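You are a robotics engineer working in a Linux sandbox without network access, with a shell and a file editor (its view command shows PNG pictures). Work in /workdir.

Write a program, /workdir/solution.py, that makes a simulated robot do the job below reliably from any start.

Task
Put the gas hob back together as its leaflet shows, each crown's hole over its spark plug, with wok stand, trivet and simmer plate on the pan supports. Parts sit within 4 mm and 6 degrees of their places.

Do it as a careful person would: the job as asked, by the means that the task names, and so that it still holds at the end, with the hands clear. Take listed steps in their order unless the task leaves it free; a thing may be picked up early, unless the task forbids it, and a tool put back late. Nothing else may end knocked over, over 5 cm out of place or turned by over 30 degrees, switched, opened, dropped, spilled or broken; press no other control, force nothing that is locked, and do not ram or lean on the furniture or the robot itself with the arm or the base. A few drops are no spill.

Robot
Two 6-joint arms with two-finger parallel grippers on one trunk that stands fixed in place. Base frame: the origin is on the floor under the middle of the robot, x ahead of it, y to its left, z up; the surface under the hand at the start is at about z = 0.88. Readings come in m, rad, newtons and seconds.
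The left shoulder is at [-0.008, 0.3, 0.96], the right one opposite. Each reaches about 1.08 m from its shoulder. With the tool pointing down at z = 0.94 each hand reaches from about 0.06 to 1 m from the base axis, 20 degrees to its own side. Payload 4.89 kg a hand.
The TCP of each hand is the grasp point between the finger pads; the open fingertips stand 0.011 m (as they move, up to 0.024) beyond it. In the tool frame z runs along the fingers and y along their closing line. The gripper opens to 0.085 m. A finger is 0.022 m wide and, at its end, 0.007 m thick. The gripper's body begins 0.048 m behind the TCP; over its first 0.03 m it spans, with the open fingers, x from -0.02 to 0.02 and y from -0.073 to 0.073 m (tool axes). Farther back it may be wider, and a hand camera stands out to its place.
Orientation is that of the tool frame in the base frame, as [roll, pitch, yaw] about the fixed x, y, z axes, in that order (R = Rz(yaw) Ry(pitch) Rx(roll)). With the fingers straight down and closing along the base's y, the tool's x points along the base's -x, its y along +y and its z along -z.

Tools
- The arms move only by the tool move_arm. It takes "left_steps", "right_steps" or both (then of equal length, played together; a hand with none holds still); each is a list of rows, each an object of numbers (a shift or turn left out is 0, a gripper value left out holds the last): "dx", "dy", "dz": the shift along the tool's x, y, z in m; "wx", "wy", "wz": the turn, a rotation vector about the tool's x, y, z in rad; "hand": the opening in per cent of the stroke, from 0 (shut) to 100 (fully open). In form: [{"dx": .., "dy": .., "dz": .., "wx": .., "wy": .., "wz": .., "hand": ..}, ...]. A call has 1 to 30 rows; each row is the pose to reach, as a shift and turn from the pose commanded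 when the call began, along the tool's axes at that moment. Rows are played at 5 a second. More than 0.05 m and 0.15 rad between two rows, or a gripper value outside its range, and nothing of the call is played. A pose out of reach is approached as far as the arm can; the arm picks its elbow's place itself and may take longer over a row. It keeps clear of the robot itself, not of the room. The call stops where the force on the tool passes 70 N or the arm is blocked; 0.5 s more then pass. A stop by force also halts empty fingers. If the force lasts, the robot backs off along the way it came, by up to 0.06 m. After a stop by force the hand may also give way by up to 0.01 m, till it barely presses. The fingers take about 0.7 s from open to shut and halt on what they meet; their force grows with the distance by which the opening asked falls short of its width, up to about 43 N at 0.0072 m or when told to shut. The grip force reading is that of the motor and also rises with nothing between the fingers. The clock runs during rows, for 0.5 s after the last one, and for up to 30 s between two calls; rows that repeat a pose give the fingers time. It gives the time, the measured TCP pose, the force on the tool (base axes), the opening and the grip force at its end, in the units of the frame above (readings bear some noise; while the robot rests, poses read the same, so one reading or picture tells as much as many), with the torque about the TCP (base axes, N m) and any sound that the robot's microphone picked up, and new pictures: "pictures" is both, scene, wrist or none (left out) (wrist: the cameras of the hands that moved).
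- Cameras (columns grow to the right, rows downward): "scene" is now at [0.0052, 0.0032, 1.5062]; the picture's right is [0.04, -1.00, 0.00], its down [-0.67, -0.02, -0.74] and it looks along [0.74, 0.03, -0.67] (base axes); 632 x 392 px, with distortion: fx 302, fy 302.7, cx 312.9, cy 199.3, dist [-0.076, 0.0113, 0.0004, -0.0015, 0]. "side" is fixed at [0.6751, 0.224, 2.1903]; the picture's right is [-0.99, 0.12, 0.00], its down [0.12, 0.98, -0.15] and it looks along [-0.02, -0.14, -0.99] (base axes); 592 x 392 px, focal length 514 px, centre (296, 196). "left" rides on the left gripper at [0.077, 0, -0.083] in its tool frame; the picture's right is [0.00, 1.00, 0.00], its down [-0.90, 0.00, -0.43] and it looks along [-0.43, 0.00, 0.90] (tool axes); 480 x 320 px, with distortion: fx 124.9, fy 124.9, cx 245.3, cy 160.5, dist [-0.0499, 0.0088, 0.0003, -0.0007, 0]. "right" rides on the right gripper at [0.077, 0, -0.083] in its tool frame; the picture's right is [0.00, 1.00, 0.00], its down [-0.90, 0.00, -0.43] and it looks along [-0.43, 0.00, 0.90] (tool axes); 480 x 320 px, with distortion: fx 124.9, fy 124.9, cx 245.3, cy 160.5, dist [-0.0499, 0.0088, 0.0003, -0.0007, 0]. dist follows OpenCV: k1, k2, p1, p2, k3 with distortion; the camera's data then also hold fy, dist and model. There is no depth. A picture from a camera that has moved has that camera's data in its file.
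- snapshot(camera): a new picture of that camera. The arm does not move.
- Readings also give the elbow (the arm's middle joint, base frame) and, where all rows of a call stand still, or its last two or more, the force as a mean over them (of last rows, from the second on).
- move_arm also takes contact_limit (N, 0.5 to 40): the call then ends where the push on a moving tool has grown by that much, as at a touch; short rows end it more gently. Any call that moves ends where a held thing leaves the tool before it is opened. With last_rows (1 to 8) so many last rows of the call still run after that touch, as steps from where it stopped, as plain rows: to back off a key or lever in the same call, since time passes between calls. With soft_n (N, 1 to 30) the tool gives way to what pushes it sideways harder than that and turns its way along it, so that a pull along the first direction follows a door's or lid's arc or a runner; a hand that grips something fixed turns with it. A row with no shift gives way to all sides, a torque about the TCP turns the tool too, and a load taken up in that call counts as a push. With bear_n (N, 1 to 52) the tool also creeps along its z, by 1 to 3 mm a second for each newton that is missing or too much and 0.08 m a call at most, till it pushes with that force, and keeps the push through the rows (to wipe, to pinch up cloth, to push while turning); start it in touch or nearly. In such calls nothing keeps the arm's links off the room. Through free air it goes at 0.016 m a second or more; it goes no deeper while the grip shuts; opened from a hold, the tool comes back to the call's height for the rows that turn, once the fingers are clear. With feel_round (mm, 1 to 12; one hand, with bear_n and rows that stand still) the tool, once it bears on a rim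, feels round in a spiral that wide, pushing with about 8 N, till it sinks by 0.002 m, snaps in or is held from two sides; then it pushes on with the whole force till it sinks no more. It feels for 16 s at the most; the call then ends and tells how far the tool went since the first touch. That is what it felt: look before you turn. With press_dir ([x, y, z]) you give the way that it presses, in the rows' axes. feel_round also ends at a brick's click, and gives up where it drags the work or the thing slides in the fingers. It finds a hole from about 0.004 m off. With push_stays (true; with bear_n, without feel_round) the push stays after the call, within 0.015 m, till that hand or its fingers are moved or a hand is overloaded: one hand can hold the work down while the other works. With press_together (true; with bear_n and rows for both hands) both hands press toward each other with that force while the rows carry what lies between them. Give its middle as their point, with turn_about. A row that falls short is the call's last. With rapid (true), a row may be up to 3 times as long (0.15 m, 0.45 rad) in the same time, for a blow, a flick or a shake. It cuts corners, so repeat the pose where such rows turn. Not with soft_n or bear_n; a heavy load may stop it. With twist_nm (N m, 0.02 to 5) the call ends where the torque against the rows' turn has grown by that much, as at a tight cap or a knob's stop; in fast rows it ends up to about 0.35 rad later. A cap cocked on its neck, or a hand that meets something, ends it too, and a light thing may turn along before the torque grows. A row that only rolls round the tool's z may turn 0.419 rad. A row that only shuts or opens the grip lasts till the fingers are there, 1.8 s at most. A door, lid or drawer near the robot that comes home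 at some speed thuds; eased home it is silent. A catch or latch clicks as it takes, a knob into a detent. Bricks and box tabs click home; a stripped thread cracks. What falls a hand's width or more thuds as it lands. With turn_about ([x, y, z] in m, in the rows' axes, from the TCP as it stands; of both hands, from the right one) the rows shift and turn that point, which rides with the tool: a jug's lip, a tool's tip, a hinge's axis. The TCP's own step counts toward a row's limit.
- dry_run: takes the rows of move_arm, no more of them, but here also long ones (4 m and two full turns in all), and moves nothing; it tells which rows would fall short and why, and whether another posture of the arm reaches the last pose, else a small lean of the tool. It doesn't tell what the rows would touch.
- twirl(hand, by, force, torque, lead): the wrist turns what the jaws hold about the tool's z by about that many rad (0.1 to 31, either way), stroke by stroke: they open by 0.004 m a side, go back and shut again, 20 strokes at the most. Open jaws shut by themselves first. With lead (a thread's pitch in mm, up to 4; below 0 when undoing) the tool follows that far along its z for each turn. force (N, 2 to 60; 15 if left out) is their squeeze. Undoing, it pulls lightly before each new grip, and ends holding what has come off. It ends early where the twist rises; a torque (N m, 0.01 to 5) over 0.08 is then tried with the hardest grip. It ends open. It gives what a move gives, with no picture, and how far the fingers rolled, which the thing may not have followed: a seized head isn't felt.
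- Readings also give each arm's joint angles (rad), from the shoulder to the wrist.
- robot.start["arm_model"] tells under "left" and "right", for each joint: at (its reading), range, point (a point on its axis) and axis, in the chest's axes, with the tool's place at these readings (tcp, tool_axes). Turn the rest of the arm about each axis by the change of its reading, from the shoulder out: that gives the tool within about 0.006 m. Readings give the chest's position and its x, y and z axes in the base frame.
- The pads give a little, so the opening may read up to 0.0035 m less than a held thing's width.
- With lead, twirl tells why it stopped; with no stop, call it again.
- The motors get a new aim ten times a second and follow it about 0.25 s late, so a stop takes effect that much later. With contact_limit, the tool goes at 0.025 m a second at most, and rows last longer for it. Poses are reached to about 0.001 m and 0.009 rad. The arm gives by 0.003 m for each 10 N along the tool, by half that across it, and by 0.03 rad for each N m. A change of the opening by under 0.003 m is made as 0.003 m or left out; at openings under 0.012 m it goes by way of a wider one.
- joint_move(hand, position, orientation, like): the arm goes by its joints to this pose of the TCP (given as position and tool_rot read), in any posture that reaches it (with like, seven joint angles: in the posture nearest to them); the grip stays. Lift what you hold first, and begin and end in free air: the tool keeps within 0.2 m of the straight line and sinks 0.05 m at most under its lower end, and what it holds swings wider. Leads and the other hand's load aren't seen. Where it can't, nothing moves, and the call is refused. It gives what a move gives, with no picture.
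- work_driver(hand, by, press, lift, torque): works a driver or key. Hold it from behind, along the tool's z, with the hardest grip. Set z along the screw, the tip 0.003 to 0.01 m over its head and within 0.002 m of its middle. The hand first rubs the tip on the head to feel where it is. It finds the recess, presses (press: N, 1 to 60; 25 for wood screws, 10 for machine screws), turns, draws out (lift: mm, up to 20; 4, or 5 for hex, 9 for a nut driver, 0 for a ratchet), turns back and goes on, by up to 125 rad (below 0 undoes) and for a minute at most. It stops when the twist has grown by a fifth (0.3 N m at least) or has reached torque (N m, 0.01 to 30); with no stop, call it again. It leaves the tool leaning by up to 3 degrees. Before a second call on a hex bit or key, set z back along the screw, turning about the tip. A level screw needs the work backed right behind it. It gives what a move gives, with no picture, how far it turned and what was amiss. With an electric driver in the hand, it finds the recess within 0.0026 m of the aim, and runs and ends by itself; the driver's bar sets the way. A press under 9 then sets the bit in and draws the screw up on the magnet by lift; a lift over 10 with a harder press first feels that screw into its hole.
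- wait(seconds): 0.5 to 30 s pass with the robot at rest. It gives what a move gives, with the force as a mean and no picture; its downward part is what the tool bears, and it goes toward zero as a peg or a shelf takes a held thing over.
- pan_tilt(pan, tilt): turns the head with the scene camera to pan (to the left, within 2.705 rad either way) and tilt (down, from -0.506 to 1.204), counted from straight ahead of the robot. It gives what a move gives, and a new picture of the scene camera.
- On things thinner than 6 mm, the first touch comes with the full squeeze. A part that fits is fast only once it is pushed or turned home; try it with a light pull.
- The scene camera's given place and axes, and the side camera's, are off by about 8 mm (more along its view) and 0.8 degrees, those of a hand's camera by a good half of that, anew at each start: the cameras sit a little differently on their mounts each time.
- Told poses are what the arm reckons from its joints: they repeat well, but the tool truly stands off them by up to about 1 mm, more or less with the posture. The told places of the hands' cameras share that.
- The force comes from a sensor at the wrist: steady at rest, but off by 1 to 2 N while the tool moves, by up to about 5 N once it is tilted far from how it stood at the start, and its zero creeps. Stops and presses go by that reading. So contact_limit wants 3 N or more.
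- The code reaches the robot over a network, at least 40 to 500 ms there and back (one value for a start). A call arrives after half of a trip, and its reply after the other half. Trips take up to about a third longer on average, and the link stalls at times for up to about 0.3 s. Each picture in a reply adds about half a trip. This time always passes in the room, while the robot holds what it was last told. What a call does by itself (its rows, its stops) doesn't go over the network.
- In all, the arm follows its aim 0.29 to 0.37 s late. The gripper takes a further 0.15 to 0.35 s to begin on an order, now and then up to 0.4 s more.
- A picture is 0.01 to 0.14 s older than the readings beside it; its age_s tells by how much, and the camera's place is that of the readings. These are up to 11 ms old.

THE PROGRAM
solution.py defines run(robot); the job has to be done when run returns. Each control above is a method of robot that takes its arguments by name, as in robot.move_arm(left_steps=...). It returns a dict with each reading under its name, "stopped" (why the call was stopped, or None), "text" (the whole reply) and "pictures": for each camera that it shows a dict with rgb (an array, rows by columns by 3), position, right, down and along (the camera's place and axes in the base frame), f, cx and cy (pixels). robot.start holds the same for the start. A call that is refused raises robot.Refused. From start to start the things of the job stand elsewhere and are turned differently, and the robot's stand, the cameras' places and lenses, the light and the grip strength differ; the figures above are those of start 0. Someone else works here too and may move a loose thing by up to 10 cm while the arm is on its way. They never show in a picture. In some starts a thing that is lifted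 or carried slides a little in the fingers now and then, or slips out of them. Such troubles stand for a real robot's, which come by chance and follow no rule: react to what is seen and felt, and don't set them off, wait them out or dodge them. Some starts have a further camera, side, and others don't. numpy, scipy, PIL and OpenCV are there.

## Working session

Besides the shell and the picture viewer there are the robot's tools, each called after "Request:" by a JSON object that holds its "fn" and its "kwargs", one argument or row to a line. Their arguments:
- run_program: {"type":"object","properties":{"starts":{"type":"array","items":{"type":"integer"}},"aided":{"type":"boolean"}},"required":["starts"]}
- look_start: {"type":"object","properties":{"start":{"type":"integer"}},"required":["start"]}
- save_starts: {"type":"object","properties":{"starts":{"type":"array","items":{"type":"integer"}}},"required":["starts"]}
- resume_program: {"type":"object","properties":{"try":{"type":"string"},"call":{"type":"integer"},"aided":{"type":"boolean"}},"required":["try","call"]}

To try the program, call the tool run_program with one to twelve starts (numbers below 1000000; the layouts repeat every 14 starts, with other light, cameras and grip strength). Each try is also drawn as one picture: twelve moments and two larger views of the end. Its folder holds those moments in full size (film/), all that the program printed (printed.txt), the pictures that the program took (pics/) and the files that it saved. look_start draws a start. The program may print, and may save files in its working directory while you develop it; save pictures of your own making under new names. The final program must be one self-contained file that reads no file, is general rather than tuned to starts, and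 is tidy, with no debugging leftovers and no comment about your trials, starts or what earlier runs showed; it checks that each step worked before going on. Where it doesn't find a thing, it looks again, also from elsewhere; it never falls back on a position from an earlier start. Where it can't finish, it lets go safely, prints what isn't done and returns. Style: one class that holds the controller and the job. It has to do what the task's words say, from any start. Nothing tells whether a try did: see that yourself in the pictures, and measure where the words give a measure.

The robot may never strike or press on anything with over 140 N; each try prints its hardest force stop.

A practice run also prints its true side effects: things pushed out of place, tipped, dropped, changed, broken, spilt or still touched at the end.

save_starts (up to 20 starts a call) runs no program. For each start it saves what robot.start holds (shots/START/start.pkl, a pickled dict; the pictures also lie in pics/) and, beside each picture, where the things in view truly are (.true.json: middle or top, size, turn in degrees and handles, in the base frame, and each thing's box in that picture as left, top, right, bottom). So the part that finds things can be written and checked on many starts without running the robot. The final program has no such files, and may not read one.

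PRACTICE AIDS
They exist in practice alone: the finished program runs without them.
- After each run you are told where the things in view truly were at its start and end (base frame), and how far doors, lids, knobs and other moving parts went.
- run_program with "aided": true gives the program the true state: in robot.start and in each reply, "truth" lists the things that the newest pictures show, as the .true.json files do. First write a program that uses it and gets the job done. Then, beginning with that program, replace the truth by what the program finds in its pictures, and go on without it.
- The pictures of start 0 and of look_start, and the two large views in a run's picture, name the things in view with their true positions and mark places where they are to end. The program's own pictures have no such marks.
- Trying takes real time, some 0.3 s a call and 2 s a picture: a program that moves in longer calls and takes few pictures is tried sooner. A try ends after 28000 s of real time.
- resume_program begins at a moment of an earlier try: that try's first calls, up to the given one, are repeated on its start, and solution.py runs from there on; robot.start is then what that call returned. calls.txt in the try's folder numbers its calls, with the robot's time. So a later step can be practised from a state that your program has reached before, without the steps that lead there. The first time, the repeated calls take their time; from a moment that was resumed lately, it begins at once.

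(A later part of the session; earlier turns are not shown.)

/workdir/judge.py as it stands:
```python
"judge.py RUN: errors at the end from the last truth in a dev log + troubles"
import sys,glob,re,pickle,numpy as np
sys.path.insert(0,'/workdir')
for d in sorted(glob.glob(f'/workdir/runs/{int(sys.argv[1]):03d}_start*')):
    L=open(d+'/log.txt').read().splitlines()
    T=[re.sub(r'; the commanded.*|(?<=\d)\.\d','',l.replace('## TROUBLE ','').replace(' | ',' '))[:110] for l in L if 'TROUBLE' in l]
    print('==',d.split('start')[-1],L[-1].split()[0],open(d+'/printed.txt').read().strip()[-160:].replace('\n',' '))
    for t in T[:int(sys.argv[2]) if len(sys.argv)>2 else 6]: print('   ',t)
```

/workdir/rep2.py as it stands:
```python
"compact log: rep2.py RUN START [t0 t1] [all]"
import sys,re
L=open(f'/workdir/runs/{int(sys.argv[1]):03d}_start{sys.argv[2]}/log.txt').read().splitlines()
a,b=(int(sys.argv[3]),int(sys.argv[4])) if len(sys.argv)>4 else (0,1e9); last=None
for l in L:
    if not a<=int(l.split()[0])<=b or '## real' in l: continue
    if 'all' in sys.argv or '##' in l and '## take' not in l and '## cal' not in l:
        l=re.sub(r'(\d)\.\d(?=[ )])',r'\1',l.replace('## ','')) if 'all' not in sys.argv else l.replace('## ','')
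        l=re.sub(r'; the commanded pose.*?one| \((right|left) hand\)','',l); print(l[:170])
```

Request:
{"fn": "run_program", "kwargs": {
  "starts": [166,140,141,142,143,144,145,147,148,149,150,153],
  "aided": true
}}

```text
start 166: the program ran to its end; ended at 137 s after 34 calls; force stops 0; side effects: crown medium is still touched; picture: runs/048_start166/film.png
truly, at the start (base frame, m): medium burner crown middle [0.921, -0.469, 0.889], turned -113.0 degrees; medium burner cap middle [0.705, -0.51, 0.882], turned -135.0 degrees; wok burner crown middle [0.827, -0.195, 0.891], turned -135.0 degrees; wok centre cap middle [0.744, -0.087, 0.882], turned 145.0 degrees; wok burner ring middle [0.592, -0.348, 0.883], turned -135.0 degrees; large burner crown middle [0.805, -0.39, 0.889], turned 162.0 degrees; large burner cap middle [0.689, -0.425, 0.882], turned -135.0 degrees; small burner crown middle [0.671, -0.176, 0.89], turned -30.0 degrees; small burner cap middle [0.769, -0.488, 0.882], turned -135.0 degrees; left pan support middle [0.709, -0.821, 1.077], turned -134.0 degrees; right pan support middle [0.51, -1.019, 1.078], turned -135.0 degrees; wok stand middle [0.638, 0.007, 0.901], turned -132.0 degrees; brass trivet middle [0.528, -0.208, 0.888], turned -129.0 degrees; simmer plate middle [0.511, -0.095, 0.89], turned 87.0 degrees; hood fan switch middle [0.38, -0.558, 1.609], slid to 0.0 (shut 0.0, open 0.028); hood light switch middle [0.31, -0.629, 1.609], slid to 0.0 (shut 0.0, open 0.028)
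truly, at the end (base frame, m): medium burner crown middle [0.614, -0.668, 0.921], turned -72.0 degrees; medium burner cap middle [0.705, -0.51, 0.882], turned -135.0 degrees; wok burner crown middle [0.827, -0.195, 0.891], turned -135.0 degrees; wok centre cap middle [0.744, -0.087, 0.882], turned 145.0 degrees; wok burner ring middle [0.592, -0.348, 0.883], turned -135.0 degrees; large burner crown middle [0.805, -0.39, 0.889], turned 162.0 degrees; large burner cap middle [0.689, -0.425, 0.882], turned -135.0 degrees; small burner crown middle [0.671, -0.176, 0.89], turned -30.0 degrees; small burner cap middle [0.769, -0.488, 0.882], turned -135.0 degrees; left pan support middle [0.709, -0.821, 1.077], turned -134.0 degrees; right pan support middle [0.51, -1.019, 1.078], turned -135.0 degrees; wok stand middle [0.638, 0.007, 0.901], turned -132.0 degrees; brass trivet middle [0.528, -0.208, 0.888], turned -129.0 degrees; simmer plate middle [0.511, -0.095, 0.89], turned 87.0 degrees; dark wooden spoon middle [0.824, -0.593, 0.99], turned 152.0 degrees; old wooden spoon middle [0.834, -0.605, 1.007], turned 160.0 degrees
truly, parts that move: hood fan switch slides from 0 (shut) to 28 (open) mm: 0 at the start, 0 to 0 on the way, 0 at the end; hood light switch slides from 0 (shut) to 28 (open) mm: 0 at the start, 0 to 0 on the way, 0 at the end; medium burner knob turns from 0 (shut) to 270 (open) degrees: 0 at the start, 0 to 0 on the way, 0 at the end; wok burner knob turns from 0 (shut) to 270 (open) degrees: 0 at the start, 0 to 0 on the way, 0 at the end
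CAP ['wok ring', 'large cap', 'medium cap', 'small cap', 'wok cap', 'small crown', 'medium crown', 'large crown', 'wok crown', 'trivet', 'simmer plate', 'wok stand', 'left pan support', 'right pan support']

start 140: the program ran to its end; ended at 1501 s after 533 calls; force stops 0; side effects: none; picture: runs/048_start140/film.png
truly, at the start (base frame, m): medium burner crown middle [0.909, 0.172, 0.889], turned 86.0 degrees; medium burner cap middle [0.809, -0.062, 0.882], turned -90.0 degrees; wok burner crown middle [0.665, 0.255, 0.891], turned -98.0 degrees; wok centre cap middle [0.613, 0.06, 0.882], turned -90.0 degrees; wok burner ring middle [0.615, -0.028, 0.883], turned -90.0 degrees; large burner crown middle [0.795, 0.094, 0.889], turned -153.0 degrees; large burner cap middle [0.738, -0.013, 0.882], turned -90.0 degrees; small burner crown middle [0.536, 0.148, 0.89], turned -10.0 degrees; small burner cap middle [0.839, -0.002, 0.882], turned -90.0 degrees; left pan support middle [1.031, -0.28, 1.077], turned -89.0 degrees; right pan support middle [1.031, -0.56, 1.078], turned -90.0 degrees; wok stand middle [0.4, 0.252, 0.901], turned -77.0 degrees; brass trivet middle [0.454, 0.015, 0.888], turned -93.0 degrees; simmer plate middle [0.364, 0.103, 0.89], turned 133.0 degrees; hood fan switch middle [0.614, -0.326, 1.609], slid to 0.0 (shut 0.0, open 0.028); medium burner knob middle [0.533, -0.39, 0.896], turned to 0.0 degrees (shut 0.0, open 270.0)
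truly, at the end (base frame, m): medium burner crown middle [0.857, -0.24, 0.9], turned -28.0 degrees; medium burner cap middle [0.856, -0.239, 0.91], turned -90.0 degrees; wok burner crown middle [0.657, -0.226, 0.904], turned -83.0 degrees; wok centre cap middle [0.657, -0.225, 0.915], turned -74.0 degrees; wok burner ring middle [0.657, -0.226, 0.916], turned -86.0 degrees; large burner crown middle [0.854, -0.553, 0.9], turned -21.0 degrees; large burner cap middle [0.854, -0.551, 0.91], turned -82.0 degrees; small burner crown middle [0.654, -0.552, 0.897], turned -16.0 degrees; small burner cap middle [0.654, -0.552, 0.908], turned -84.0 degrees; left pan support middle [0.755, -0.27, 0.909], turned -91.0 degrees; right pan support middle [0.754, -0.552, 0.907], turned -90.0 degrees; wok stand middle [0.657, -0.22, 0.947], turned -91.0 degrees; brass trivet middle [0.653, -0.552, 0.933], turned -90.0 degrees; simmer plate middle [0.846, -0.543, 0.934], turned -90.0 degrees; large burner knob middle [0.533, -0.57, 0.896], turned to 0.0 degrees (shut 0.0, open 270.0); small burner knob middle [0.533, -0.51, 0.896], turned to 0.0 degrees (shut 0.0, open 270.0)
truly, parts that move: hood fan switch slides from 0 (shut) to 28 (open) mm: 0 at the start, 0 to 0 on the way, 0 at the end; medium burner knob turns from 0 (shut) to 270 (open) degrees: 0 at the start, 0 to 0 on the way, 0 at the end; large burner knob turns from 0 (shut) to 270 (open) degrees: 0 at the start, 0 to 0 on the way, 0 at the end; small burner knob turns from 0 (shut) to 270 (open) degrees: 0 at the start, 0 to 0 on the way, 0 at the end; wok burner knob turns from 0 (shut) to 270 (open) degrees: 0 at the start, 0 to 0 on the way, 0 at the end; top pan unit pan drawer slides from 0 (shut) to 475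 (open) mm: 0 at the start, 0 to 0 on the way, 0 at the end; gas cock turns from 90 (shut) to 0 (open) degrees: 90 at the start, 90 to 90 on the way, 90 at the end; kettle lid turns from 0 (shut) to 82 (open) degrees: -0 at the start, -0 to -0 on the way, -0 at the end
The hob is back together.

start 141: the program ran to its end; ended at 1175 s after 377 calls; force stops 0; side effects: none; picture: runs/048_start141/film.png
truly, at the start (base frame, m): medium burner crown middle [0.914, 0.178, 0.889], turned 154.0 degrees; medium burner cap middle [0.809, -0.012, 0.882], turned -90.0 degrees; wok burner crown middle [0.672, 0.297, 0.891], turned -90.0 degrees; wok centre cap middle [0.518, 0.272, 0.882], turned 19.0 degrees; wok burner ring middle [0.589, 0.048, 0.883], turned 83.0 degrees; large burner crown middle [0.795, 0.144, 0.889], turned -153.0 degrees; large burner cap middle [0.738, 0.037, 0.882], turned -90.0 degrees; small burner crown middle [0.559, 0.171, 0.89], turned -27.0 degrees; small burner cap middle [0.839, 0.048, 0.882], turned -90.0 degrees; left pan support middle [1.031, -0.23, 1.077], turned -89.0 degrees; right pan support middle [1.031, -0.51, 1.078], turned -90.0 degrees; wok stand middle [0.352, 0.309, 0.901], turned -84.0 degrees; brass trivet middle [0.44, 0.048, 0.888], turned -90.0 degrees; simmer plate middle [0.359, 0.129, 0.89], turned 142.0 degrees
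truly, at the end (base frame, m): medium burner crown middle [0.857, -0.189, 0.9], turned -29.0 degrees; medium burner cap middle [0.857, -0.188, 0.91], turned -90.0 degrees; wok burner crown middle [0.657, -0.177, 0.904], turned -89.0 degrees; wok centre cap middle [0.657, -0.176, 0.915], turned 18.0 degrees; wok burner ring middle [0.657, -0.176, 0.916], turned 82.0 degrees; large burner crown middle [0.853, -0.503, 0.9], turned -19.0 degrees; large burner cap middle [0.854, -0.5, 0.91], turned -95.0 degrees; small burner crown middle [0.654, -0.503, 0.897], turned -15.0 degrees; small burner cap middle [0.654, -0.502, 0.908], turned -90.0 degrees; left pan support middle [0.755, -0.219, 0.909], turned -91.0 degrees; right pan support middle [0.756, -0.501, 0.907], turned -90.0 degrees; wok stand middle [0.657, -0.17, 0.947], turned -91.0 degrees; brass trivet middle [0.654, -0.502, 0.933], turned -90.0 degrees; simmer plate middle [0.847, -0.493, 0.934], turned -89.0 degrees; large burner knob middle [0.533, -0.52, 0.896], turned to 0.0 degrees (shut 0.0, open 270.0); small burner knob middle [0.533, -0.46, 0.896], turned to 0.0 degrees (shut 0.0, open 270.0)
truly, parts that move: large burner knob turns from 0 (shut) to 270 (open) degrees: 0 at the start, 0 to 0 on the way, 0 at the end; small burner knob turns from 0 (shut) to 270 (open) degrees: 0 at the start, 0 to 0 on the way, 0 at the end; medium burner knob turns from 0 (shut) to 270 (open) degrees: 0 at the start, 0 to 0 on the way, 0 at the end; wok burner knob turns from 0 (shut) to 270 (open) degrees: 0 at the start, 0 to 0 on the way, 0 at the end; top pan unit pan drawer slides from 0 (shut) to 475 (open) mm: 0 at the start, 0 to 0 on the way, 0 at the end; gas cock turns from 90 (shut) to 0 (open) degrees: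 90 at the start, 90 to 90 on the way, 90 at the end
The hob is back together.

start 142: the program ran to its end; ended at 1221 s after 419 calls; force stops 0; side effects: none; picture: runs/048_start142/film.png
truly, at the start (base frame, m): medium burner crown middle [0.91, 0.338, 0.889], turned -175.0 degrees; medium burner cap middle [0.827, 0.098, 0.882], turned -94.0 degrees; wok burner crown middle [0.65, 0.443, 0.891], turned -89.0 degrees; wok centre cap middle [0.54, 0.42, 0.882], turned 8.0 degrees; wok burner ring middle [0.615, 0.122, 0.883], turned -90.0 degrees; large burner crown middle [0.795, 0.243, 0.889], turned -153.0 degrees; large burner cap middle [0.738, 0.137, 0.882], turned -90.0 degrees; small burner crown middle [0.546, 0.322, 0.89], turned -12.0 degrees; small burner cap middle [0.938, 0.244, 0.882], turned -148.0 degrees; left pan support middle [1.031, -0.13, 1.077], turned -89.0 degrees; right pan support middle [1.031, -0.411, 1.078], turned -90.0 degrees; wok stand middle [0.346, 0.406, 0.901], turned -80.0 degrees; brass trivet middle [0.47, 0.172, 0.888], turned -106.0 degrees; simmer plate middle [0.347, 0.233, 0.89], turned 135.0 degrees; hood fan switch middle [0.614, -0.176, 1.609], slid to 0.0 (shut 0.0, open 0.028); medium burner knob middle [0.533, -0.24, 0.896], turned to 0.0 degrees (shut 0.0, open 270.0)
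truly, at the end (base frame, m): medium burner crown middle [0.856, -0.089, 0.9], turned -28.0 degrees; medium burner cap middle [0.856, -0.089, 0.91], turned -94.0 degrees; wok burner crown middle [0.657, -0.077, 0.904], turned -89.0 degrees; wok centre cap middle [0.657, -0.077, 0.915], turned 8.0 degrees; wok burner ring middle [0.657, -0.077, 0.916], turned -91.0 degrees; large burner crown middle [0.853, -0.403, 0.9], turned -20.0 degrees; large burner cap middle [0.855, -0.402, 0.91], turned -97.0 degrees; small burner crown middle [0.654, -0.402, 0.897], turned -16.0 degrees; small burner cap middle [0.654, -0.402, 0.908], turned -147.0 degrees; left pan support middle [0.756, -0.119, 0.909], turned -91.0 degrees; right pan support middle [0.756, -0.402, 0.907], turned -90.0 degrees; wok stand middle [0.657, -0.071, 0.947], turned -91.0 degrees; brass trivet middle [0.655, -0.401, 0.933], turned -90.0 degrees; simmer plate middle [0.846, -0.394, 0.934], turned -89.0 degrees; large burner knob middle [0.533, -0.42, 0.896], turned to 0.0 degrees (shut 0.0, open 270.0); hob leaflet middle [0.498, 0.667, 1.014], turned -14.0 degrees
truly, parts that move: hood fan switch slides from 0 (shut) to 28 (open) mm: 0 at the start, 0 to 0 on the way, 0 at the end; medium burner knob turns from 0 (shut) to 270 (open) degrees: 0 at the start, 0 to 0 on the way, 0 at the end; large burner knob turns from 0 (shut) to 270 (open) degrees: 0 at the start, 0 to 0 on the way, 0 at the end; small burner knob turns from 0 (shut) to 270 (open) degrees: 0 at the start, 0 to 0 on the way, 0 at the end; wok burner knob turns from 0 (shut) to 270 (open) degrees: 0 at the start, 0 to 0 on the way, 0 at the end; top pan unit pan drawer slides from 0 (shut) to 475 (open) mm: 0 at the start,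 0 to 0 on the way, 0 at the end; gas cock turns from 90 (shut) to 0 (open) degrees: 90 at the start, 90 to 90 on the way, 90 at the end; kettle lid turns from 0 (shut) to 82 (open) degrees: -0 at the start, -0 to -0 on the way, -0 at the end
The hob is back together.

start 143: the program ran to its end; ended at 929 s after 324 calls; force stops 0; side effects: none; picture: runs/048_start143/film.png
truly, at the start (base frame, m): medium burner crown middle [0.918, 0.2, 0.889], turned -25.0 degrees; medium burner cap middle [0.809, 0.038, 0.882], turned -90.0 degrees; wok burner crown middle [0.577, 0.379, 0.891], turned -72.0 degrees; wok centre cap middle [0.574, 0.165, 0.882], turned -90.0 degrees; wok burner ring middle [0.577, 0.077, 0.883], turned -90.0 degrees; large burner crown middle [0.795, 0.193, 0.889], turned -153.0 degrees; large burner cap middle [0.722, 0.067, 0.882], turned -90.0 degrees; small burner crown middle [0.552, 0.238, 0.89], turned 2.0 degrees; small burner cap middle [0.839, 0.098, 0.882], turned -90.0 degrees; left pan support middle [1.031, -0.18, 1.077], turned -89.0 degrees; right pan support middle [1.031, -0.461, 1.078], turned -90.0 degrees; wok stand middle [0.361, 0.353, 0.901], turned -81.0 degrees; brass trivet middle [0.436, 0.096, 0.888], turned -91.0 degrees; simmer plate middle [0.351, 0.171, 0.89], turned 131.0 degrees
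truly, at the end (base frame, m): medium burner crown middle [0.856, -0.14, 0.9], turned -27.0 degrees; medium burner cap middle [0.809, 0.038, 0.882], turned -90.0 degrees; wok burner crown middle [0.657, -0.127, 0.904], turned -88.0 degrees; wok centre cap middle [0.613, -0.094, 0.921], turned -93.0 degrees; wok burner ring middle [0.658, -0.127, 0.916], turned -89.0 degrees; large burner crown middle [0.855, -0.453, 0.9], turned -21.0 degrees; large burner cap middle [0.722, 0.067, 0.882], turned -90.0 degrees; small burner crown middle [0.654, -0.453, 0.897], turned -15.0 degrees; small burner cap middle [0.839, 0.098, 0.882], turned -90.0 degrees; left pan support middle [1.031, -0.18, 1.077], turned -89.0 degrees; right pan support middle [1.031, -0.461, 1.078], turned -90.0 degrees; wok stand middle [0.361, 0.353, 0.901], turned -81.0 degrees; brass trivet middle [0.436, 0.096, 0.888], turned -91.0 degrees; simmer plate middle [0.351, 0.171, 0.89], turned 131.0 degrees; large burner knob middle [0.533, -0.47, 0.896], turned to 0.0 degrees (shut 0.0, open 270.0); small burner knob middle [0.533, -0.41, 0.896], turned to 0.0 degrees (shut 0.0, open 270.0)
truly, parts that move: large burner knob turns from 0 (shut) to 270 (open) degrees: 0 at the start, 0 to 0 on the way, 0 at the end; small burner knob turns from 0 (shut) to 270 (open) degrees: 0 at the start, 0 to 0 on the way, 0 at the end; medium burner knob turns from 0 (shut) to 270 (open) degrees: 0 at the start, 0 to 0 on the way, 0 at the end; wok burner knob turns from 0 (shut) to 270 (open) degrees: 0 at the start, 0 to 0 on the way, 0 at the end; top pan unit pan drawer slides from 0 (shut) to 475 (open) mm: 0 at the start, 0 to 0 on the way, 0 at the end
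Giving up: the wok cap does not sit right
Not in place: large cap, medium cap, small cap, wok cap, trivet, simmer plate, wok stand, left pan support, right pan support

start 144: the program ran to its end; ended at 1283 s after 466 calls; force stops 0; side effects: none; picture: runs/048_start144/film.png
truly, at the start (base frame, m): medium burner crown middle [0.887, 0.215, 0.889], turned 175.0 degrees; medium burner cap middle [0.809, 0.038, 0.882], turned -90.0 degrees; wok burner crown middle [0.673, 0.347, 0.891], turned -90.0 degrees; wok centre cap middle [0.557, 0.308, 0.882], turned 149.0 degrees; wok burner ring middle [0.605, 0.082, 0.883], turned -93.0 degrees; large burner crown middle [0.795, 0.193, 0.889], turned -153.0 degrees; large burner cap middle [0.738, 0.087, 0.882], turned -90.0 degrees; small burner crown middle [0.544, 0.223, 0.89], turned 8.0 degrees; small burner cap middle [0.839, 0.098, 0.882], turned -90.0 degrees; left pan support middle [1.031, -0.18, 1.077], turned -89.0 degrees; right pan support middle [1.031, -0.461, 1.078], turned -90.0 degrees; wok stand middle [0.407, 0.341, 0.901], turned -84.0 degrees; brass trivet middle [0.453, 0.117, 0.888], turned -77.0 degrees; simmer plate middle [0.359, 0.192, 0.89], turned 132.0 degrees; soap bar middle [0.66, 0.243, 0.893], turned -36.0 degrees
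truly, at the end (base frame, m): medium burner crown middle [0.857, -0.139, 0.9], turned -28.0 degrees; medium burner cap middle [0.857, -0.139, 0.91], turned -90.0 degrees; wok burner crown middle [0.654, -0.126, 0.904], turned -85.0 degrees; wok centre cap middle [0.654, -0.125, 0.915], turned 149.0 degrees; wok burner ring middle [0.654, -0.126, 0.916], turned -91.0 degrees; large burner crown middle [0.854, -0.453, 0.9], turned -19.0 degrees; large burner cap middle [0.853, -0.451, 0.91], turned -82.0 degrees; small burner crown middle [0.654, -0.453, 0.897], turned -15.0 degrees; small burner cap middle [0.655, -0.452, 0.908], turned -91.0 degrees; left pan support middle [0.755, -0.169, 0.909], turned -91.0 degrees; right pan support middle [0.755, -0.452, 0.907], turned -90.0 degrees; wok stand middle [0.657, -0.121, 0.947], turned -91.0 degrees; brass trivet middle [0.654, -0.453, 0.933], turned -90.0 degrees; simmer plate middle [0.846, -0.443, 0.934], turned -89.0 degrees; large burner knob middle [0.533, -0.47, 0.896], turned to 0.0 degrees (shut 0.0, open 270.0); small burner knob middle [0.533, -0.41, 0.896], turned to 0.0 degrees (shut 0.0, open 270.0)
truly, parts that move: large burner knob turns from 0 (shut) to 270 (open) degrees: 0 at the start, 0 to 0 on the way, 0 at the end; small burner knob turns from 0 (shut) to 270 (open) degrees: 0 at the start, 0 to 0 on the way, 0 at the end; medium burner knob turns from 0 (shut) to 270 (open) degrees: 0 at the start, 0 to 0 on the way, 0 at the end; wok burner knob turns from 0 (shut) to 270 (open) degrees: 0 at the start, 0 to 0 on the way, 0 at the end; top pan unit pan drawer slides from 0 (shut) to 475 (open) mm: 0 at the start, 0 to 0 on the way, 0 at the end; gas cock turns from 90 (shut) to 0 (open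) degrees: 90 at the start, 90 to 90 on the way, 90 at the end; kettle lid turns from 0 (shut) to 82 (open) degrees: -0 at the start, -0 to -0 on the way, -0 at the end
The hob is back together.

start 145: the program ran to its end; ended at 1342 s after 470 calls; force stops 0; side effects: none; picture: runs/048_start145/film.png
truly, at the start (base frame, m): medium burner crown middle [0.918, 0.26, 0.889], turned 97.0 degrees; medium burner cap middle [0.809, 0.088, 0.882], turned -90.0 degrees; wok burner crown middle [0.651, 0.408, 0.891], turned -82.0 degrees; wok centre cap middle [0.613, 0.21, 0.882], turned -90.0 degrees; wok burner ring middle [0.615, 0.122, 0.883], turned -90.0 degrees; large burner crown middle [0.795, 0.243, 0.889], turned -153.0 degrees; large burner cap middle [0.738, 0.137, 0.882], turned -90.0 degrees; small burner crown middle [0.545, 0.292, 0.89], turned -4.0 degrees; small burner cap middle [0.839, 0.148, 0.882], turned -90.0 degrees; left pan support middle [1.031, -0.13, 1.077], turned -89.0 degrees; right pan support middle [1.031, -0.411, 1.078], turned -90.0 degrees; wok stand middle [0.477, 0.415, 0.901], turned -88.0 degrees; brass trivet middle [0.46, 0.176, 0.888], turned -78.0 degrees; simmer plate middle [0.367, 0.281, 0.89], turned 146.0 degrees; hood fan switch middle [0.614, -0.176, 1.609], slid to 0.0 (shut 0.0, open 0.028); hood light switch middle [0.614, -0.276, 1.609], slid to 0.0 (shut 0.0, open 0.028)
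truly, at the end (base frame, m): medium burner crown middle [0.857, -0.088, 0.9], turned -29.0 degrees; medium burner cap middle [0.857, -0.09, 0.91], turned -90.0 degrees; wok burner crown middle [0.654, -0.076, 0.904], turned -90.0 degrees; wok centre cap middle [0.655, -0.076, 0.915], turned -90.0 degrees; wok burner ring middle [0.654, -0.076, 0.916], turned -92.0 degrees; large burner crown middle [0.853, -0.403, 0.9], turned -20.0 degrees; large burner cap middle [0.854, -0.401, 0.91], turned -97.0 degrees; small burner crown middle [0.653, -0.403, 0.897], turned -14.0 degrees; small burner cap middle [0.655, -0.403, 0.908], turned -90.0 degrees; left pan support middle [0.756, -0.119, 0.909], turned -91.0 degrees; right pan support middle [0.755, -0.402, 0.907], turned -90.0 degrees; wok stand middle [0.657, -0.071, 0.947], turned -90.0 degrees; brass trivet middle [0.655, -0.403, 0.933], turned -90.0 degrees; simmer plate middle [0.846, -0.393, 0.934], turned -89.0 degrees; large burner knob middle [0.533, -0.42, 0.896], turned to 0.0 degrees (shut 0.0, open 270.0); small burner knob middle [0.533, -0.36, 0.896], turned to 0.0 degrees (shut 0.0, open 270.0)
truly, parts that move: hood fan switch slides from 0 (shut) to 28 (open) mm: 0 at the start, 0 to 0 on the way, 0 at the end; hood light switch slides from 0 (shut) to 28 (open) mm: 0 at the start, 0 to 0 on the way, 0 at the end; large burner knob turns from 0 (shut) to 270 (open) degrees: 0 at the start, 0 to 0 on the way, 0 at the end; small burner knob turns from 0 (shut) to 270 (open) degrees: 0 at the start, 0 to 0 on the way, 0 at the end; medium burner knob turns from 0 (shut) to 270 (open) degrees: 0 at the start, 0 to 0 on the way, 0 at the end; wok burner knob turns from 0 (shut) to 270 (open) degrees: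 0 at the start, 0 to 0 on the way, 0 at the end; top pan unit pan drawer slides from 0 (shut) to 475 (open) mm: 0 at the start, 0 to 0 on the way, 0 at the end; gas cock turns from 90 (shut) to 0 (open) degrees: 90 at the start, 90 to 90 on the way, 90 at the end
The hob is back together.

start 147: the program ran to its end; ended at 64 s after 21 calls; force stops 0; side effects: none; picture: runs/048_start147/film.png
truly, at the start (base frame, m): medium burner crown middle [0.91, 0.28, 0.889], turned 3.0 degrees; medium burner cap middle [0.809, 0.088, 0.882], turned -90.0 degrees; wok burner crown middle [0.656, 0.42, 0.891], turned -95.0 degrees; wok centre cap middle [0.607, 0.211, 0.882], turned -92.0 degrees; wok burner ring middle [0.606, 0.123, 0.883], turned -92.0 degrees; large burner crown middle [0.795, 0.244, 0.889], turned -153.0 degrees; large burner cap middle [0.738, 0.137, 0.882], turned -90.0 degrees; small burner crown middle [0.552, 0.284, 0.89], turned -15.0 degrees; small burner cap middle [0.839, 0.148, 0.882], turned -90.0 degrees; left pan support middle [1.031, -0.13, 1.077], turned -89.0 degrees; right pan support middle [1.031, -0.41, 1.078], turned -90.0 degrees; wok stand middle [0.424, 0.396, 0.901], turned -91.0 degrees; brass trivet middle [0.438, 0.148, 0.888], turned -95.0 degrees; simmer plate middle [0.393, 0.259, 0.89], turned 160.0 degrees; soap bar middle [0.659, 0.293, 0.893], turned -36.0 degrees; steel wool scourer middle [0.786, 0.332, 0.896]
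truly, at the end (base frame, m): medium burner crown middle [0.91, 0.28, 0.889], turned 3.0 degrees; medium burner cap middle [0.809, 0.088, 0.882], turned -90.0 degrees; wok burner crown middle [0.656, 0.42, 0.891], turned -95.0 degrees; wok centre cap middle [0.607, 0.211, 0.882], turned -92.0 degrees; wok burner ring middle [0.606, 0.123, 0.883], turned -92.0 degrees; large burner crown middle [0.795, 0.244, 0.889], turned -153.0 degrees; large burner cap middle [0.738, 0.137, 0.882], turned -90.0 degrees; small burner crown middle [0.552, 0.284, 0.89], turned -15.0 degrees; small burner cap middle [0.839, 0.148, 0.882], turned -90.0 degrees; left pan support middle [1.031, -0.13, 1.077], turned -89.0 degrees; right pan support middle [1.031, -0.41, 1.078], turned -90.0 degrees; wok stand middle [0.424, 0.396, 0.901], turned -91.0 degrees; brass trivet middle [0.438, 0.148, 0.888], turned -95.0 degrees; simmer plate middle [0.393, 0.259, 0.89], turned 160.0 degrees; beech spoon middle [0.979, 0.121, 1.015], turned -148.0 degrees; old wooden spoon middle [0.967, 0.112, 1.007], turned -155.0 degrees
truly, parts that move: large burner knob turns from 0 (shut) to 270 (open) degrees: 0 at the start, 0 to 0 on the way, 0 at the end; medium burner knob turns from 0 (shut) to 270 (open) degrees: 0 at the start, 0 to 0 on the way, 0 at the end; wok burner knob turns from 0 (shut) to 270 (open) degrees: 0 at the start, 0 to 0 on the way, 0 at the end; small burner knob turns from 0 (shut) to 270 (open) degrees: 0 at the start, 0 to 0 on the way, 0 at the end
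                          ~~~~~~~~~~~~~~^^^^^^
  File "/workdir/hob.py", line 1024, in stopovers
    if room[k] > .008 and all(apart(table[k], spot) > .04 for spot in [part.place, *spots]):
                          ~~~^^^^^^^^^^^^^^^^^^^^^^^^^^^^^^^^^^^^^^^^^^^^^^^^^^^^^^^^^^^^^^
  File "/workdir/hob.py", line 1024, in <genexpr>
    if room[k] > .008 and all(apart(table[k], spot) > .04 for spot in [part.place, *spots]):
                              ~~~~~^^^^^^^^^^^^^^^^
  File "/workdir/hob.py", line 69, in apart
    return np.linalg.norm((np.asarray(a) - b)[..., :2], axis=-1)
                           ~~~~~~~~~~~~~~^~~
TypeError: unsupported operand type(s) for -: 'float' and 'NoneType'

start 148: the program ran to its end; ended at 1123 s after 383 calls; force stops 0; side effects: none; picture: runs/048_start148/film.png
truly, at the start (base frame, m): medium burner crown middle [0.921, 0.173, 0.889], turned 114.0 degrees; medium burner cap middle [0.809, -0.062, 0.882], turned -90.0 degrees; wok burner crown middle [0.673, 0.247, 0.891], turned -90.0 degrees; wok centre cap middle [0.541, 0.272, 0.882], turned -73.0 degrees; wok burner ring middle [0.608, -0.02, 0.883], turned -92.0 degrees; large burner crown middle [0.808, 0.095, 0.889], turned -162.0 degrees; large burner cap middle [0.738, -0.013, 0.882], turned -90.0 degrees; small burner crown middle [0.531, 0.151, 0.89], turned 0.0 degrees; small burner cap middle [0.839, -0.002, 0.882], turned -90.0 degrees; left pan support middle [1.031, -0.28, 1.077], turned -89.0 degrees; right pan support middle [1.031, -0.561, 1.078], turned -90.0 degrees; wok stand middle [0.406, 0.244, 0.901], turned -92.0 degrees; brass trivet middle [0.44, 0.002, 0.888], turned -91.0 degrees; simmer plate middle [0.369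, 0.091, 0.89], turned 134.0 degrees; hob leaflet middle [0.509, 0.485, 1.014], turned -7.0 degrees; soap bar middle [0.66, 0.143, 0.893], turned -36.0 degrees
truly, at the end (base frame, m): medium burner crown middle [0.857, -0.239, 0.9], turned -28.0 degrees; medium burner cap middle [0.857, -0.24, 0.91], turned -90.0 degrees; wok burner crown middle [0.656, -0.225, 0.904], turned -89.0 degrees; wok centre cap middle [0.656, -0.225, 0.915], turned -73.0 degrees; wok burner ring middle [0.656, -0.225, 0.916], turned -92.0 degrees; large burner crown middle [0.854, -0.553, 0.9], turned -20.0 degrees; large burner cap middle [0.853, -0.551, 0.91], turned -94.0 degrees; small burner crown middle [0.654, -0.552, 0.897], turned -16.0 degrees; small burner cap middle [0.654, -0.553, 0.908], turned -90.0 degrees; left pan support middle [0.756, -0.27, 0.909], turned -91.0 degrees; right pan support middle [0.755, -0.552, 0.907], turned -90.0 degrees; wok stand middle [0.658, -0.221, 0.947], turned -91.0 degrees; brass trivet middle [0.654, -0.552, 0.933], turned -90.0 degrees; simmer plate middle [0.846, -0.543, 0.934], turned -89.0 degrees; large burner knob middle [0.533, -0.57, 0.896], turned to 0.0 degrees (shut 0.0, open 270.0); small burner knob middle [0.533, -0.51, 0.896], turned to 0.0 degrees (shut 0.0, open 270.0)
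truly, parts that move: large burner knob turns from 0 (shut) to 270 (open) degrees: 0 at the start, 0 to 0 on the way, 0 at the end; small burner knob turns from 0 (shut) to 270 (open) degrees: 0 at the start, 0 to 0 on the way, 0 at the end; medium burner knob turns from 0 (shut) to 270 (open) degrees: 0 at the start, 0 to 0 on the way, 0 at the end; wok burner knob turns from 0 (shut) to 270 (open) degrees: 0 at the start, 0 to 0 on the way, 0 at the end; top pan unit pan drawer slides from 0 (shut) to 475 (open) mm: 0 at the start, 0 to 0 on the way, 0 at the end; gas cock turns from 90 (shut) to 0 (open) degrees: 90 at the start, 90 to 90 on the way, 90 at the end; kettle lid turns from 0 (shut) to 82 (open) degrees: -0 at the start, -0 to -0 on the way, -0 at the end
The hob is back together.

start 149: the program ran to its end; ended at 1137 s after 409 calls; force stops 0; side effects: none; picture: runs/048_start149/film.png
truly, at the start (base frame, m): medium burner crown middle [0.898, -0.476, 0.889], turned 47.0 degrees; medium burner cap middle [0.705, -0.51, 0.882], turned -135.0 degrees; wok burner crown middle [0.849, -0.167, 0.891], turned -136.0 degrees; wok centre cap middle [0.764, -0.09, 0.882], turned 25.0 degrees; wok burner ring middle [0.592, -0.348, 0.883], turned -135.0 degrees; large burner crown middle [0.809, -0.392, 0.889], turned 158.0 degrees; large burner cap middle [0.689, -0.425, 0.882], turned -135.0 degrees; small burner crown middle [0.658, -0.219, 0.89], turned -43.0 degrees; small burner cap middle [0.769, -0.488, 0.882], turned -135.0 degrees; left pan support middle [0.709, -0.821, 1.077], turned -134.0 degrees; right pan support middle [0.51, -1.019, 1.078], turned -135.0 degrees; wok stand middle [0.622, 0.031, 0.901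], turned -136.0 degrees; brass trivet middle [0.518, -0.21, 0.888], turned -139.0 degrees; simmer plate middle [0.519, -0.093, 0.89], turned 108.0 degrees; hood fan switch middle [0.38, -0.558, 1.609], slid to 0.0 (shut 0.0, open 0.028); medium burner knob middle [0.278, -0.547, 0.896], turned to 0.0 degrees (shut 0.0, open 270.0)
truly, at the end (base frame, m): medium burner crown middle [0.614, -0.668, 0.9], turned -74.0 degrees; medium burner cap middle [0.613, -0.668, 0.91], turned -135.0 degrees; wok burner crown middle [0.479, -0.519, 0.904], turned -135.0 degrees; wok centre cap middle [0.479, -0.519, 0.915], turned 23.0 degrees; wok burner ring middle [0.479, -0.519, 0.916], turned -137.0 degrees; large burner crown middle [0.389, -0.888, 0.9], turned -65.0 degrees; large burner cap middle [0.392, -0.887, 0.91], turned -142.0 degrees; small burner crown middle [0.249, -0.746, 0.897], turned -61.0 degrees; small burner cap middle [0.25, -0.746, 0.908], turned -135.0 degrees; left pan support middle [0.521, -0.619, 0.909], turned -136.0 degrees; right pan support middle [0.322, -0.818, 0.907], turned -135.0 degrees; wok stand middle [0.486, -0.515, 0.947], turned -135.0 degrees; brass trivet middle [0.25, -0.746, 0.933], turned -135.0 degrees; simmer plate middle [0.392, -0.876, 0.934], turned -134.0 degrees; medium burner knob middle [0.278, -0.547, 0.896], turned to 0.0 degrees (shut 0.0, open 270.0); wok burner knob middle [0.236, -0.589, 0.896], turned to 0.0 degrees (shut 0.0, open 270.0)
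truly, parts that move: hood fan switch slides from 0 (shut) to 28 (open) mm: 0 at the start, 0 to 0 on the way, 0 at the end; medium burner knob turns from 0 (shut) to 270 (open) degrees: 0 at the start, 0 to 0 on the way, 0 at the end; wok burner knob turns from 0 (shut) to 270 (open) degrees: 0 at the start, 0 to 0 on the way, 0 at the end; top pan unit pan drawer slides from 0 (shut) to 475 (open) mm: 0 at the start, 0 to 0 on the way, 0 at the end; large burner knob turns from 0 (shut) to 270 (open) degrees: 0 at the start, 0 to 0 on the way, 0 at the end; small burner knob turns from 0 (shut) to 270 (open) degrees: 0 at the start, 0 to 0 on the way, 0 at the end; gas cock turns from 90 (shut) to 0 (open) degrees: 90 at the start, 90 to 90 on the way, 90 at the end; kettle lid turns from 0 (shut) to 82 (open) degrees: -0 at the start, -0 to -0 on the way, -0 at the end
The hob is back together.

start 150: the program ran to its end; ended at 1338 s after 421 calls; force stops 0; side effects: none; picture: runs/048_start150/film.png
truly, at the start (base frame, m): medium burner crown middle [0.918, 0.195, 0.889], turned 89.0 degrees; medium burner cap middle [0.809, 0.038, 0.882], turned -90.0 degrees; wok burner crown middle [0.673, 0.347, 0.891], turned -90.0 degrees; wok centre cap middle [0.529, 0.383, 0.882], turned 31.0 degrees; wok burner ring middle [0.609, 0.086, 0.883], turned -93.0 degrees; large burner crown middle [0.795, 0.193, 0.889], turned -153.0 degrees; large burner cap middle [0.738, 0.087, 0.882], turned -90.0 degrees; small burner crown middle [0.555, 0.237, 0.89], turned 25.0 degrees; small burner cap middle [0.839, 0.098, 0.882], turned -90.0 degrees; left pan support middle [1.031, -0.18, 1.077], turned -89.0 degrees; right pan support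 middle [1.031, -0.461, 1.078], turned -90.0 degrees; wok stand middle [0.38, 0.353, 0.901], turned -78.0 degrees; brass trivet middle [0.468, 0.101, 0.888], turned -99.0 degrees; simmer plate middle [0.392, 0.2, 0.89], turned 117.0 degrees; soap bar middle [0.66, 0.243, 0.893], turned -36.0 degrees; hob leaflet middle [0.53, 0.6, 1.014], turned -17.0 degrees
truly, at the end (base frame, m): medium burner crown middle [0.856, -0.139, 0.9], turned -27.0 degrees; medium burner cap middle [0.857, -0.138, 0.91], turned -89.0 degrees; wok burner crown middle [0.654, -0.126, 0.904], turned -90.0 degrees; wok centre cap middle [0.654, -0.126, 0.915], turned 30.0 degrees; wok burner ring middle [0.654, -0.126, 0.916], turned -93.0 degrees; large burner crown middle [0.854, -0.453, 0.9], turned -19.0 degrees; large burner cap middle [0.854, -0.452, 0.91], turned -83.0 degrees; small burner crown middle [0.654, -0.452, 0.897], turned -16.0 degrees; small burner cap middle [0.654, -0.452, 0.908], turned -90.0 degrees; left pan support middle [0.756, -0.169, 0.909], turned -91.0 degrees; right pan support middle [0.756, -0.452, 0.907], turned -90.0 degrees; wok stand middle [0.657, -0.121, 0.947], turned -90.0 degrees; brass trivet middle [0.655, -0.452, 0.933], turned -89.0 degrees; simmer plate middle [0.846, -0.444, 0.934], turned -89.0 degrees; large burner knob middle [0.533, -0.47, 0.896], turned to 0.0 degrees (shut 0.0, open 270.0); small burner knob middle [0.533, -0.41, 0.896], turned to 0.0 degrees (shut 0.0, open 270.0)
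truly, parts that move: large burner knob turns from 0 (shut) to 270 (open) degrees: 0 at the start, 0 to 0 on the way, 0 at the end; small burner knob turns from 0 (shut) to 270 (open) degrees: 0 at the start, 0 to 0 on the way, 0 at the end; medium burner knob turns from 0 (shut) to 270 (open) degrees: 0 at the start, 0 to 0 on the way, 0 at the end; wok burner knob turns from 0 (shut) to 270 (open) degrees: 0 at the start, 0 to 0 on the way, 0 at the end; top pan unit pan drawer slides from 0 (shut) to 475 (open) mm: 0 at the start, 0 to 0 on the way, 0 at the end; gas cock turns from 90 (shut) to 0 (open) degrees: 90 at the start, 90 to 90 on the way, 90 at the end
The hob is back together.

start 153: the program ran to its end; ended at 1285 s after 427 calls; force stops 0; side effects: none; picture: runs/048_start153/film.png
truly, at the start (base frame, m): medium burner crown middle [0.914, 0.243, 0.889], turned 96.0 degrees; medium burner cap middle [0.809, 0.038, 0.882], turned -90.0 degrees; wok burner crown middle [0.602, 0.382, 0.891], turned -92.0 degrees; wok centre cap middle [0.608, 0.153, 0.882], turned -90.0 degrees; wok burner ring middle [0.611, 0.065, 0.883], turned -90.0 degrees; large burner crown middle [0.795, 0.193, 0.889], turned -153.0 degrees; large burner cap middle [0.738, 0.087, 0.882], turned -90.0 degrees; small burner crown middle [0.564, 0.261, 0.89], turned 37.0 degrees; small burner cap middle [0.839, 0.098, 0.882], turned -90.0 degrees; left pan support middle [1.031, -0.18, 1.077], turned -89.0 degrees; right pan support middle [1.031, -0.461, 1.078], turned -90.0 degrees; wok stand middle [0.384, 0.348, 0.901], turned -101.0 degrees; brass trivet middle [0.472, 0.133, 0.888], turned -92.0 degrees; simmer plate middle [0.367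, 0.197, 0.89], turned 135.0 degrees; hood fan switch middle [0.614, -0.226, 1.609], slid to 0.0 (shut 0.0, open 0.028); medium burner knob middle [0.533, -0.29, 0.896], turned to 0.0 degrees (shut 0.0, open 270.0)
truly, at the end (base frame, m): medium burner crown middle [0.856, -0.14, 0.9], turned -28.0 degrees; medium burner cap middle [0.857, -0.139, 0.91], turned -90.0 degrees; wok burner crown middle [0.655, -0.128, 0.904], turned -87.0 degrees; wok centre cap middle [0.654, -0.128, 0.915], turned -90.0 degrees; wok burner ring middle [0.654, -0.128, 0.916], turned -88.0 degrees; large burner crown middle [0.854, -0.453, 0.9], turned -17.0 degrees; large burner cap middle [0.853, -0.452, 0.91], turned -82.0 degrees; small burner crown middle [0.654, -0.453, 0.897], turned -15.0 degrees; small burner cap middle [0.654, -0.453, 0.908], turned -90.0 degrees; left pan support middle [0.756, -0.17, 0.909], turned -91.0 degrees; right pan support middle [0.755, -0.452, 0.907], turned -90.0 degrees; wok stand middle [0.657, -0.121, 0.947], turned -91.0 degrees; brass trivet middle [0.654, -0.452, 0.933], turned -90.0 degrees; simmer plate middle [0.845, -0.444, 0.934], turned -89.0 degrees; large burner knob middle [0.533, -0.47, 0.896], turned to 0.0 degrees (shut 0.0, open 270.0); small burner knob middle [0.533, -0.41, 0.896], turned to 0.0 degrees (shut 0.0, open 270.0)
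truly, parts that move: hood fan switch slides from 0 (shut) to 28 (open) mm: 0 at the start, 0 to 0 on the way, 0 at the end; medium burner knob turns from 0 (shut) to 270 (open) degrees: 0 at the start, 0 to 0 on the way, 0 at the end; large burner knob turns from 0 (shut) to 270 (open) degrees: 0 at the start, 0 to 0 on the way, 0 at the end; small burner knob turns from 0 (shut) to 270 (open) degrees: 0 at the start, 0 to 0 on the way, 0 at the end; wok burner knob turns from 0 (shut) to 270 (open) degrees: 0 at the start, 0 to 0 on the way, 0 at the end; top pan unit pan drawer slides from 0 (shut) to 475 (open) mm: 0 at the start, 0 to 0 on the way, 0 at the end; gas cock turns from 90 (shut) to 0 (open) degrees: 90 at the start, 90 to 90 on the way, 90 at the end; kettle lid turns from 0 (shut) to 82 (open) degrees: -0 at the start, -0 to -0 on the way, -0 at the end
The hob is back together.
```

```bash
cd /workdir; python judge.py 48 4; python rep2.py 48 166 85 140 all | cut -c1-130; grep -h "## leaning" runs/048_start{140,145,149}/log.txt | cut -c1-60
```

```text
== 140 1501 The hob is back together.
    274 the wok crown is not in the fingers (-153 405 17) y-92 t1
    337 the left arm fell short (178 562 9) y86 t0
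    612 the wok cap is not in the fingers (-167 258 8) y-74 t0
    691 the small cap is not in the fingers (-57 -50 8) y-87 t0
== 141 1175 The hob is back together.
== 142 1221 The hob is back together.
== 143 929 up: the wok cap does not sit right Not in place: large cap, medium cap, small cap, wok cap, trivet, simmer plate, wok stand, left pan support, right pan support
    588 the wok cap is not in the fingers (-118 196 41) y-93 t0
    617 the wok cap is not in the fingers (-118 196 41) y-93 t0
    648 the wok cap does not sit right (-117 196 41) y-93 t0
    678 the wok cap does not sit right (-117 196 41) y-93 t0
== 144 1283 The hob is back together.
    103 the wok crown is not in the fingers (-82 359 17) y-94 t1
== 145 1342 The hob is back together.
    1036 the simmer plate is not in the fingers (-156 359 15) y52 t4
== 147 64 lg.norm((np.asarray(a) - b)[..., :2], axis=-1)                            ~~~~~~~~~~~~~~^~~ TypeError: unsupported operand type(s) for -: 'float' and 'NoneType'
== 148 1123 The hob is back together.
    1009 no arm can get at the simmer plate (-361 481 10) y134 t0
== 149 1137 The hob is back together.
    269 the large crown is not in the fingers (66 486 9) y204 t0
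    562 the large cap is not at the edge of the glass (7 351 2) y-90 t0
== 150 1338 The hob is back together.
== 153 1285 The hob is back together.
    593 the medium cap is not in the fingers (79 328 2) y-90 t0
    678 something is in the way of the fingers (79 328 2) y-90 t0
== 166 137 mall cap', 'wok cap', 'small crown', 'medium crown', 'large crown', 'wok crown', 'trivet', 'simmer plate', 'wok stand', 'left pan support', 'right pan support']
97 r measure/look_at/travel (63.9 472.1 229.5) dz0.5 w84.8 F(0 -0 0) (202.7 509.9 9.0) y-68 t0 
102 r measure/look_at/travel (136.1 547.8 135.0) dz-0.3 w84.8 F(0 -0 -0) (202.7 509.9 9.0) y-68 t0 
103 r measure/look_at/travel (137.5 547.5 52.9) dz0.9 w84.8 F(-0 -0 0) (202.7 509.9 9.0) y-68 t0 
109 r approach/travel/rise (137.4 547.7 67.8) dz-0.1 w84.8 F(-0 -0 0) (202.7 509.9 9.0) y-68 t0 
114 r approach/travel (178.3 527.3 67.0) dz0.1 w74.0 F(0 0 0) (202.7 509.9 9.0) y-68 t0 
119 r approach/travel (203.1 507.8 53.4) dz-0.2 w74.0 F(0 -1 0) (202.7 509.9 9.0) y-68 t0 
119 take right cost 0.07 lean 0.00 seen (203.1 508.3 0.0) 291.93 to (125.8 150.5 11.0) 40.07 | (202.7 509.9 9.0) y-68 t0
121 r take (203.0 508.6 38.7) dz0.1 w74.0 F(-0 -0 1) (202.7 509.9 9.0) y-68 t0 
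123 r descend/<genexpr>/touch (203.5 508.1 25.5) dz-0.1 w74.0 F(0 -0 1) (202.7 509.9 9.0) y-68 t0 
123 RATE 6.1
125 r take/grip (203.4 508.2 25.6) dz-0.0 w64.4 F(0 0 1) (203.4 509.2 9.0) y-68 t0 
125 RATE 24.1
127 r take (203.3 508.3 37.4) dz-0.2 w64.4 F(-0 -0 -0) (202.7 509.9 21.0) y-68 t0 
127 RATE 25.4
133 r put/travel (41.7 337.4 62.8) dz0.9 w64.4 F(0 1 -0) (41.5 338.8 46.0) y-27 t0 
133 RATE 22.9
137 r put/travel (126.5 150.1 57.4) dz0.8 w64.4 F(-0 0 -0) (126.4 152.1 41.0) y-27 t0 
137 RATE 22.9
1067 ## leaning 0.63 (337.4 110.3 390.1) 14.66 | (300.5 110.
1141 ## leaning 0.69 (332.2 -171.0 392.4) 13.31 | (300.5 -17
1469 ## leaning 0.13 (293.1 122.3 387.9) 15.90 | (-73.5 170.
1473 ## leaning 0.10 (284.0 118.0 391.6) 13.82 | (-73.5 170.
1477 ## leaning 0.15 (291.3 101.3 388.7) 15.49 | (-73.5 170.
1486 ## leaning 0.11 (275.5 -191.1 392.4) 13.31 | (-73.5 170
1490 ## leaning 0.12 (274.8 -171.3 392.1) 13.50 | (-73.5 170
1494 ## leaning 0.12 (293.5 -222.3 400.7) 6.12 | (-73.5 170.
783 ## leaning 0.63 (337.5 110.7 389.8) 14.85 | (300.5 110.0
851 ## leaning 0.82 (333.5 -168.5 390.7) 14.34 | (299.5 -170
1309 ## leaning 0.13 (322.5 114.0 375.4) 21.54 | (-73.5 169.
1313 ## leaning 0.10 (306.8 111.8 383.8) 17.94 | (-73.5 169.
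1317 ## leaning 0.13 (314.2 100.5 380.0) 19.63 | (-73.5 169.
1327 ## leaning 0.10 (310.2 -165.6 378.0) 20.50 | (-73.5 169
1331 ## leaning 0.10 (308.0 -149.3 379.2) 20.00 | (-73.5 169
1335 ## leaning 0.12 (309.5 -191.1 378.4) 20.34 | (-73.5 169
696 ## leaning 0.63 (337.5 110.3 389.8) 14.85 | (301.7 111.1
768 ## leaning 0.78 (333.7 -169.5 391.0) 14.16 | (299.6 -169
1105 ## leaning 0.10 (287.7 121.2 390.7) 14.32 | (-72.3 169.
1109 ## leaning 0.09 (287.7 136.5 390.7) 14.34 | (-72.3 169.
1113 ## leaning 0.14 (285.6 99.8 391.5) 13.86 | (-72.3 169.8
1123 ## leaning 0.11 (296.6 -218.3 381.9) 18.81 | (-72.3 169
1126 ## leaning 0.09 (295.1 -145.6 383.0) 18.30 | (-72.3 169
1130 ## leaning 0.12 (289.7 -223.3 400.9) 5.91 | (-72.3 169.
```

```bash
cd /workdir && python rep2.py 48 143 330 700 | cut -c1-130; python rep2.py 48 147 0 100 all | cut -c1-110 | tail -14
```

```text
345 check medium crown 0.35 (0 0) 360.43 | (125 150 20) y-27 t0
345 CARRY large crown (64 483 0) | (64 483 9) y-153 t0
375 lever 21.50 -12.50 | (64 483 10) y-153 t2
379 lever 21.20 -21.09 | (63 483 10) y-153 t1
384 lever 22.50 -8.35 | (63 483 9) y-153 t0
394 in hand 0.20 (-0 0 0) 129.57 | (63 483 21) y-153 t1
413 CARRY large crown (-205 540 0) | (-199 539 9) y-152 t0
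450 lever 20.50 -9.97 | (-158 573 9) y-151 t0
454 lever 22.20 -10.58 | (-158 573 9) y-151 t0
459 lever 22.60 -10.70 | (-159 573 9) y-151 t0
464 lever 22.30 -19.48 | (-159 573 9) y-151 t0
468 lever 22.40 -15.02 | (-160 572 9) y-151 t0
472 lever 22.10 -21.67 | (-160 572 9) y-151 t0
486 in hand 0.31 (0 0 0) 0.57 | (-161 571 21) y-151 t0
520 check large crown 0.44 (1 -1) 360.57 | (124 -163 20) y-21 t0
520 CARRY wok ring (-153 367 0) | (-153 367 3) y-90 t0
561 check wok ring 0.23 (1 0) -4.01 | (-73 163 36) y-89 t0
561 CARRY wok cap (-155 455 0) | (-156 455 2) y-90 t0
588 TROUBLE the wok cap is not in the fingers | (-118 196 41) y-93 t0
592 CARRY wok cap (-117 200 5) | (-118 196 41) y-93 t0
604 hunt 0.47 (-71 147 41) (-37 -22 0) 0.00 from (-117 200 5) | (-118 196 41) y-93 t0
617 TROUBLE the wok cap is not in the fingers | (-118 196 41) y-93 t0
622 CARRY wok cap (-69 144 5) | (-118 196 41) y-93 t0
633 hunt 0.47 (-86 163 28) (9 4 0) 0.00 from (-69 144 5) | (-118 196 41) y-93 t0
648 check wok cap 0.12 (8 2) -1.72 | (-117 196 41) y-93 t0
648 TROUBLE the wok cap does not sit right | (-117 196 41) y-93 t0
653 CARRY wok cap (-75 163 33) | (-117 196 41) y-93 t0
663 hunt 0.50 (-85 163 30) (6 1 0) 0.00 from (-75 163 33) | (-117 196 41) y-93 t0
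678 check wok cap 0.12 (8 1) -2.86 | (-117 196 41) y-93 t0
678 TROUBLE the wok cap does not sit right | (-117 196 41) y-93 t0
683 CARRY wok cap (-75 163 33) | (-117 196 41) y-93 t0
693 hunt 0.48 (-86 163 28) (3 7 0) 0.00 from (-75 163 33) | (-117 196 41) y-93 t0
25 l use/calibrate/look (-163.9 159.8 110.1) dz0.3 w85.2 F(0 -0 -1)  
28 l use/calibrate/look (-153.9 248.1 87.2) dz0.2 w85.2 F(-0 -0 0)  
31 l use/calibrate/look (-134.6 276.0 179.6) dz-0.2 w85.2 F(-0 -1 -1)  
33 l use/calibrate/look (-162.6 324.4 87.1) dz0.1 w85.2 F(0 -0 0)  
36 l use/calibrate/look (-175.8 301.9 125.0) dz0.1 w85.2 F(1 -0 -1)  
36 cal left 7 0.12 (-0.5 -1.2 0.7) -0.01 | 
38 l prepare/rise (-166.3 303.2 289.8) dz-0.2 w85.2 F(0 -0 -1)  
42 l prepare/survey/travel (-129.8 472.6 300.2) dz0.3 w85.2 F(1 0 -1)  
45 l prepare/survey/travel (-330.0 472.0 299.8) dz-0.1 w85.2 F(1 0 -0)  
48 l prepare/survey/travel (-330.7 703.0 298.1) dz-1.8 w85.2 F(0 0 -0)  
51 l prepare/survey/travel (-99.4 733.4 300.2) dz0.3 w85.2 F(0 1 -1)  
56 l prepare/survey/travel (-0.1 657.2 299.9) dz-0.1 w85.2 F(-0 -0 -0)  
60 l prepare/survey/travel (84.0 592.9 299.9) dz-0.0 w85.2 F(-0 -1 -1)  
64 l prepare/survey/travel (103.8 393.9 300.2) dz0.3 w85.2 F(0 -1 -1)  
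```

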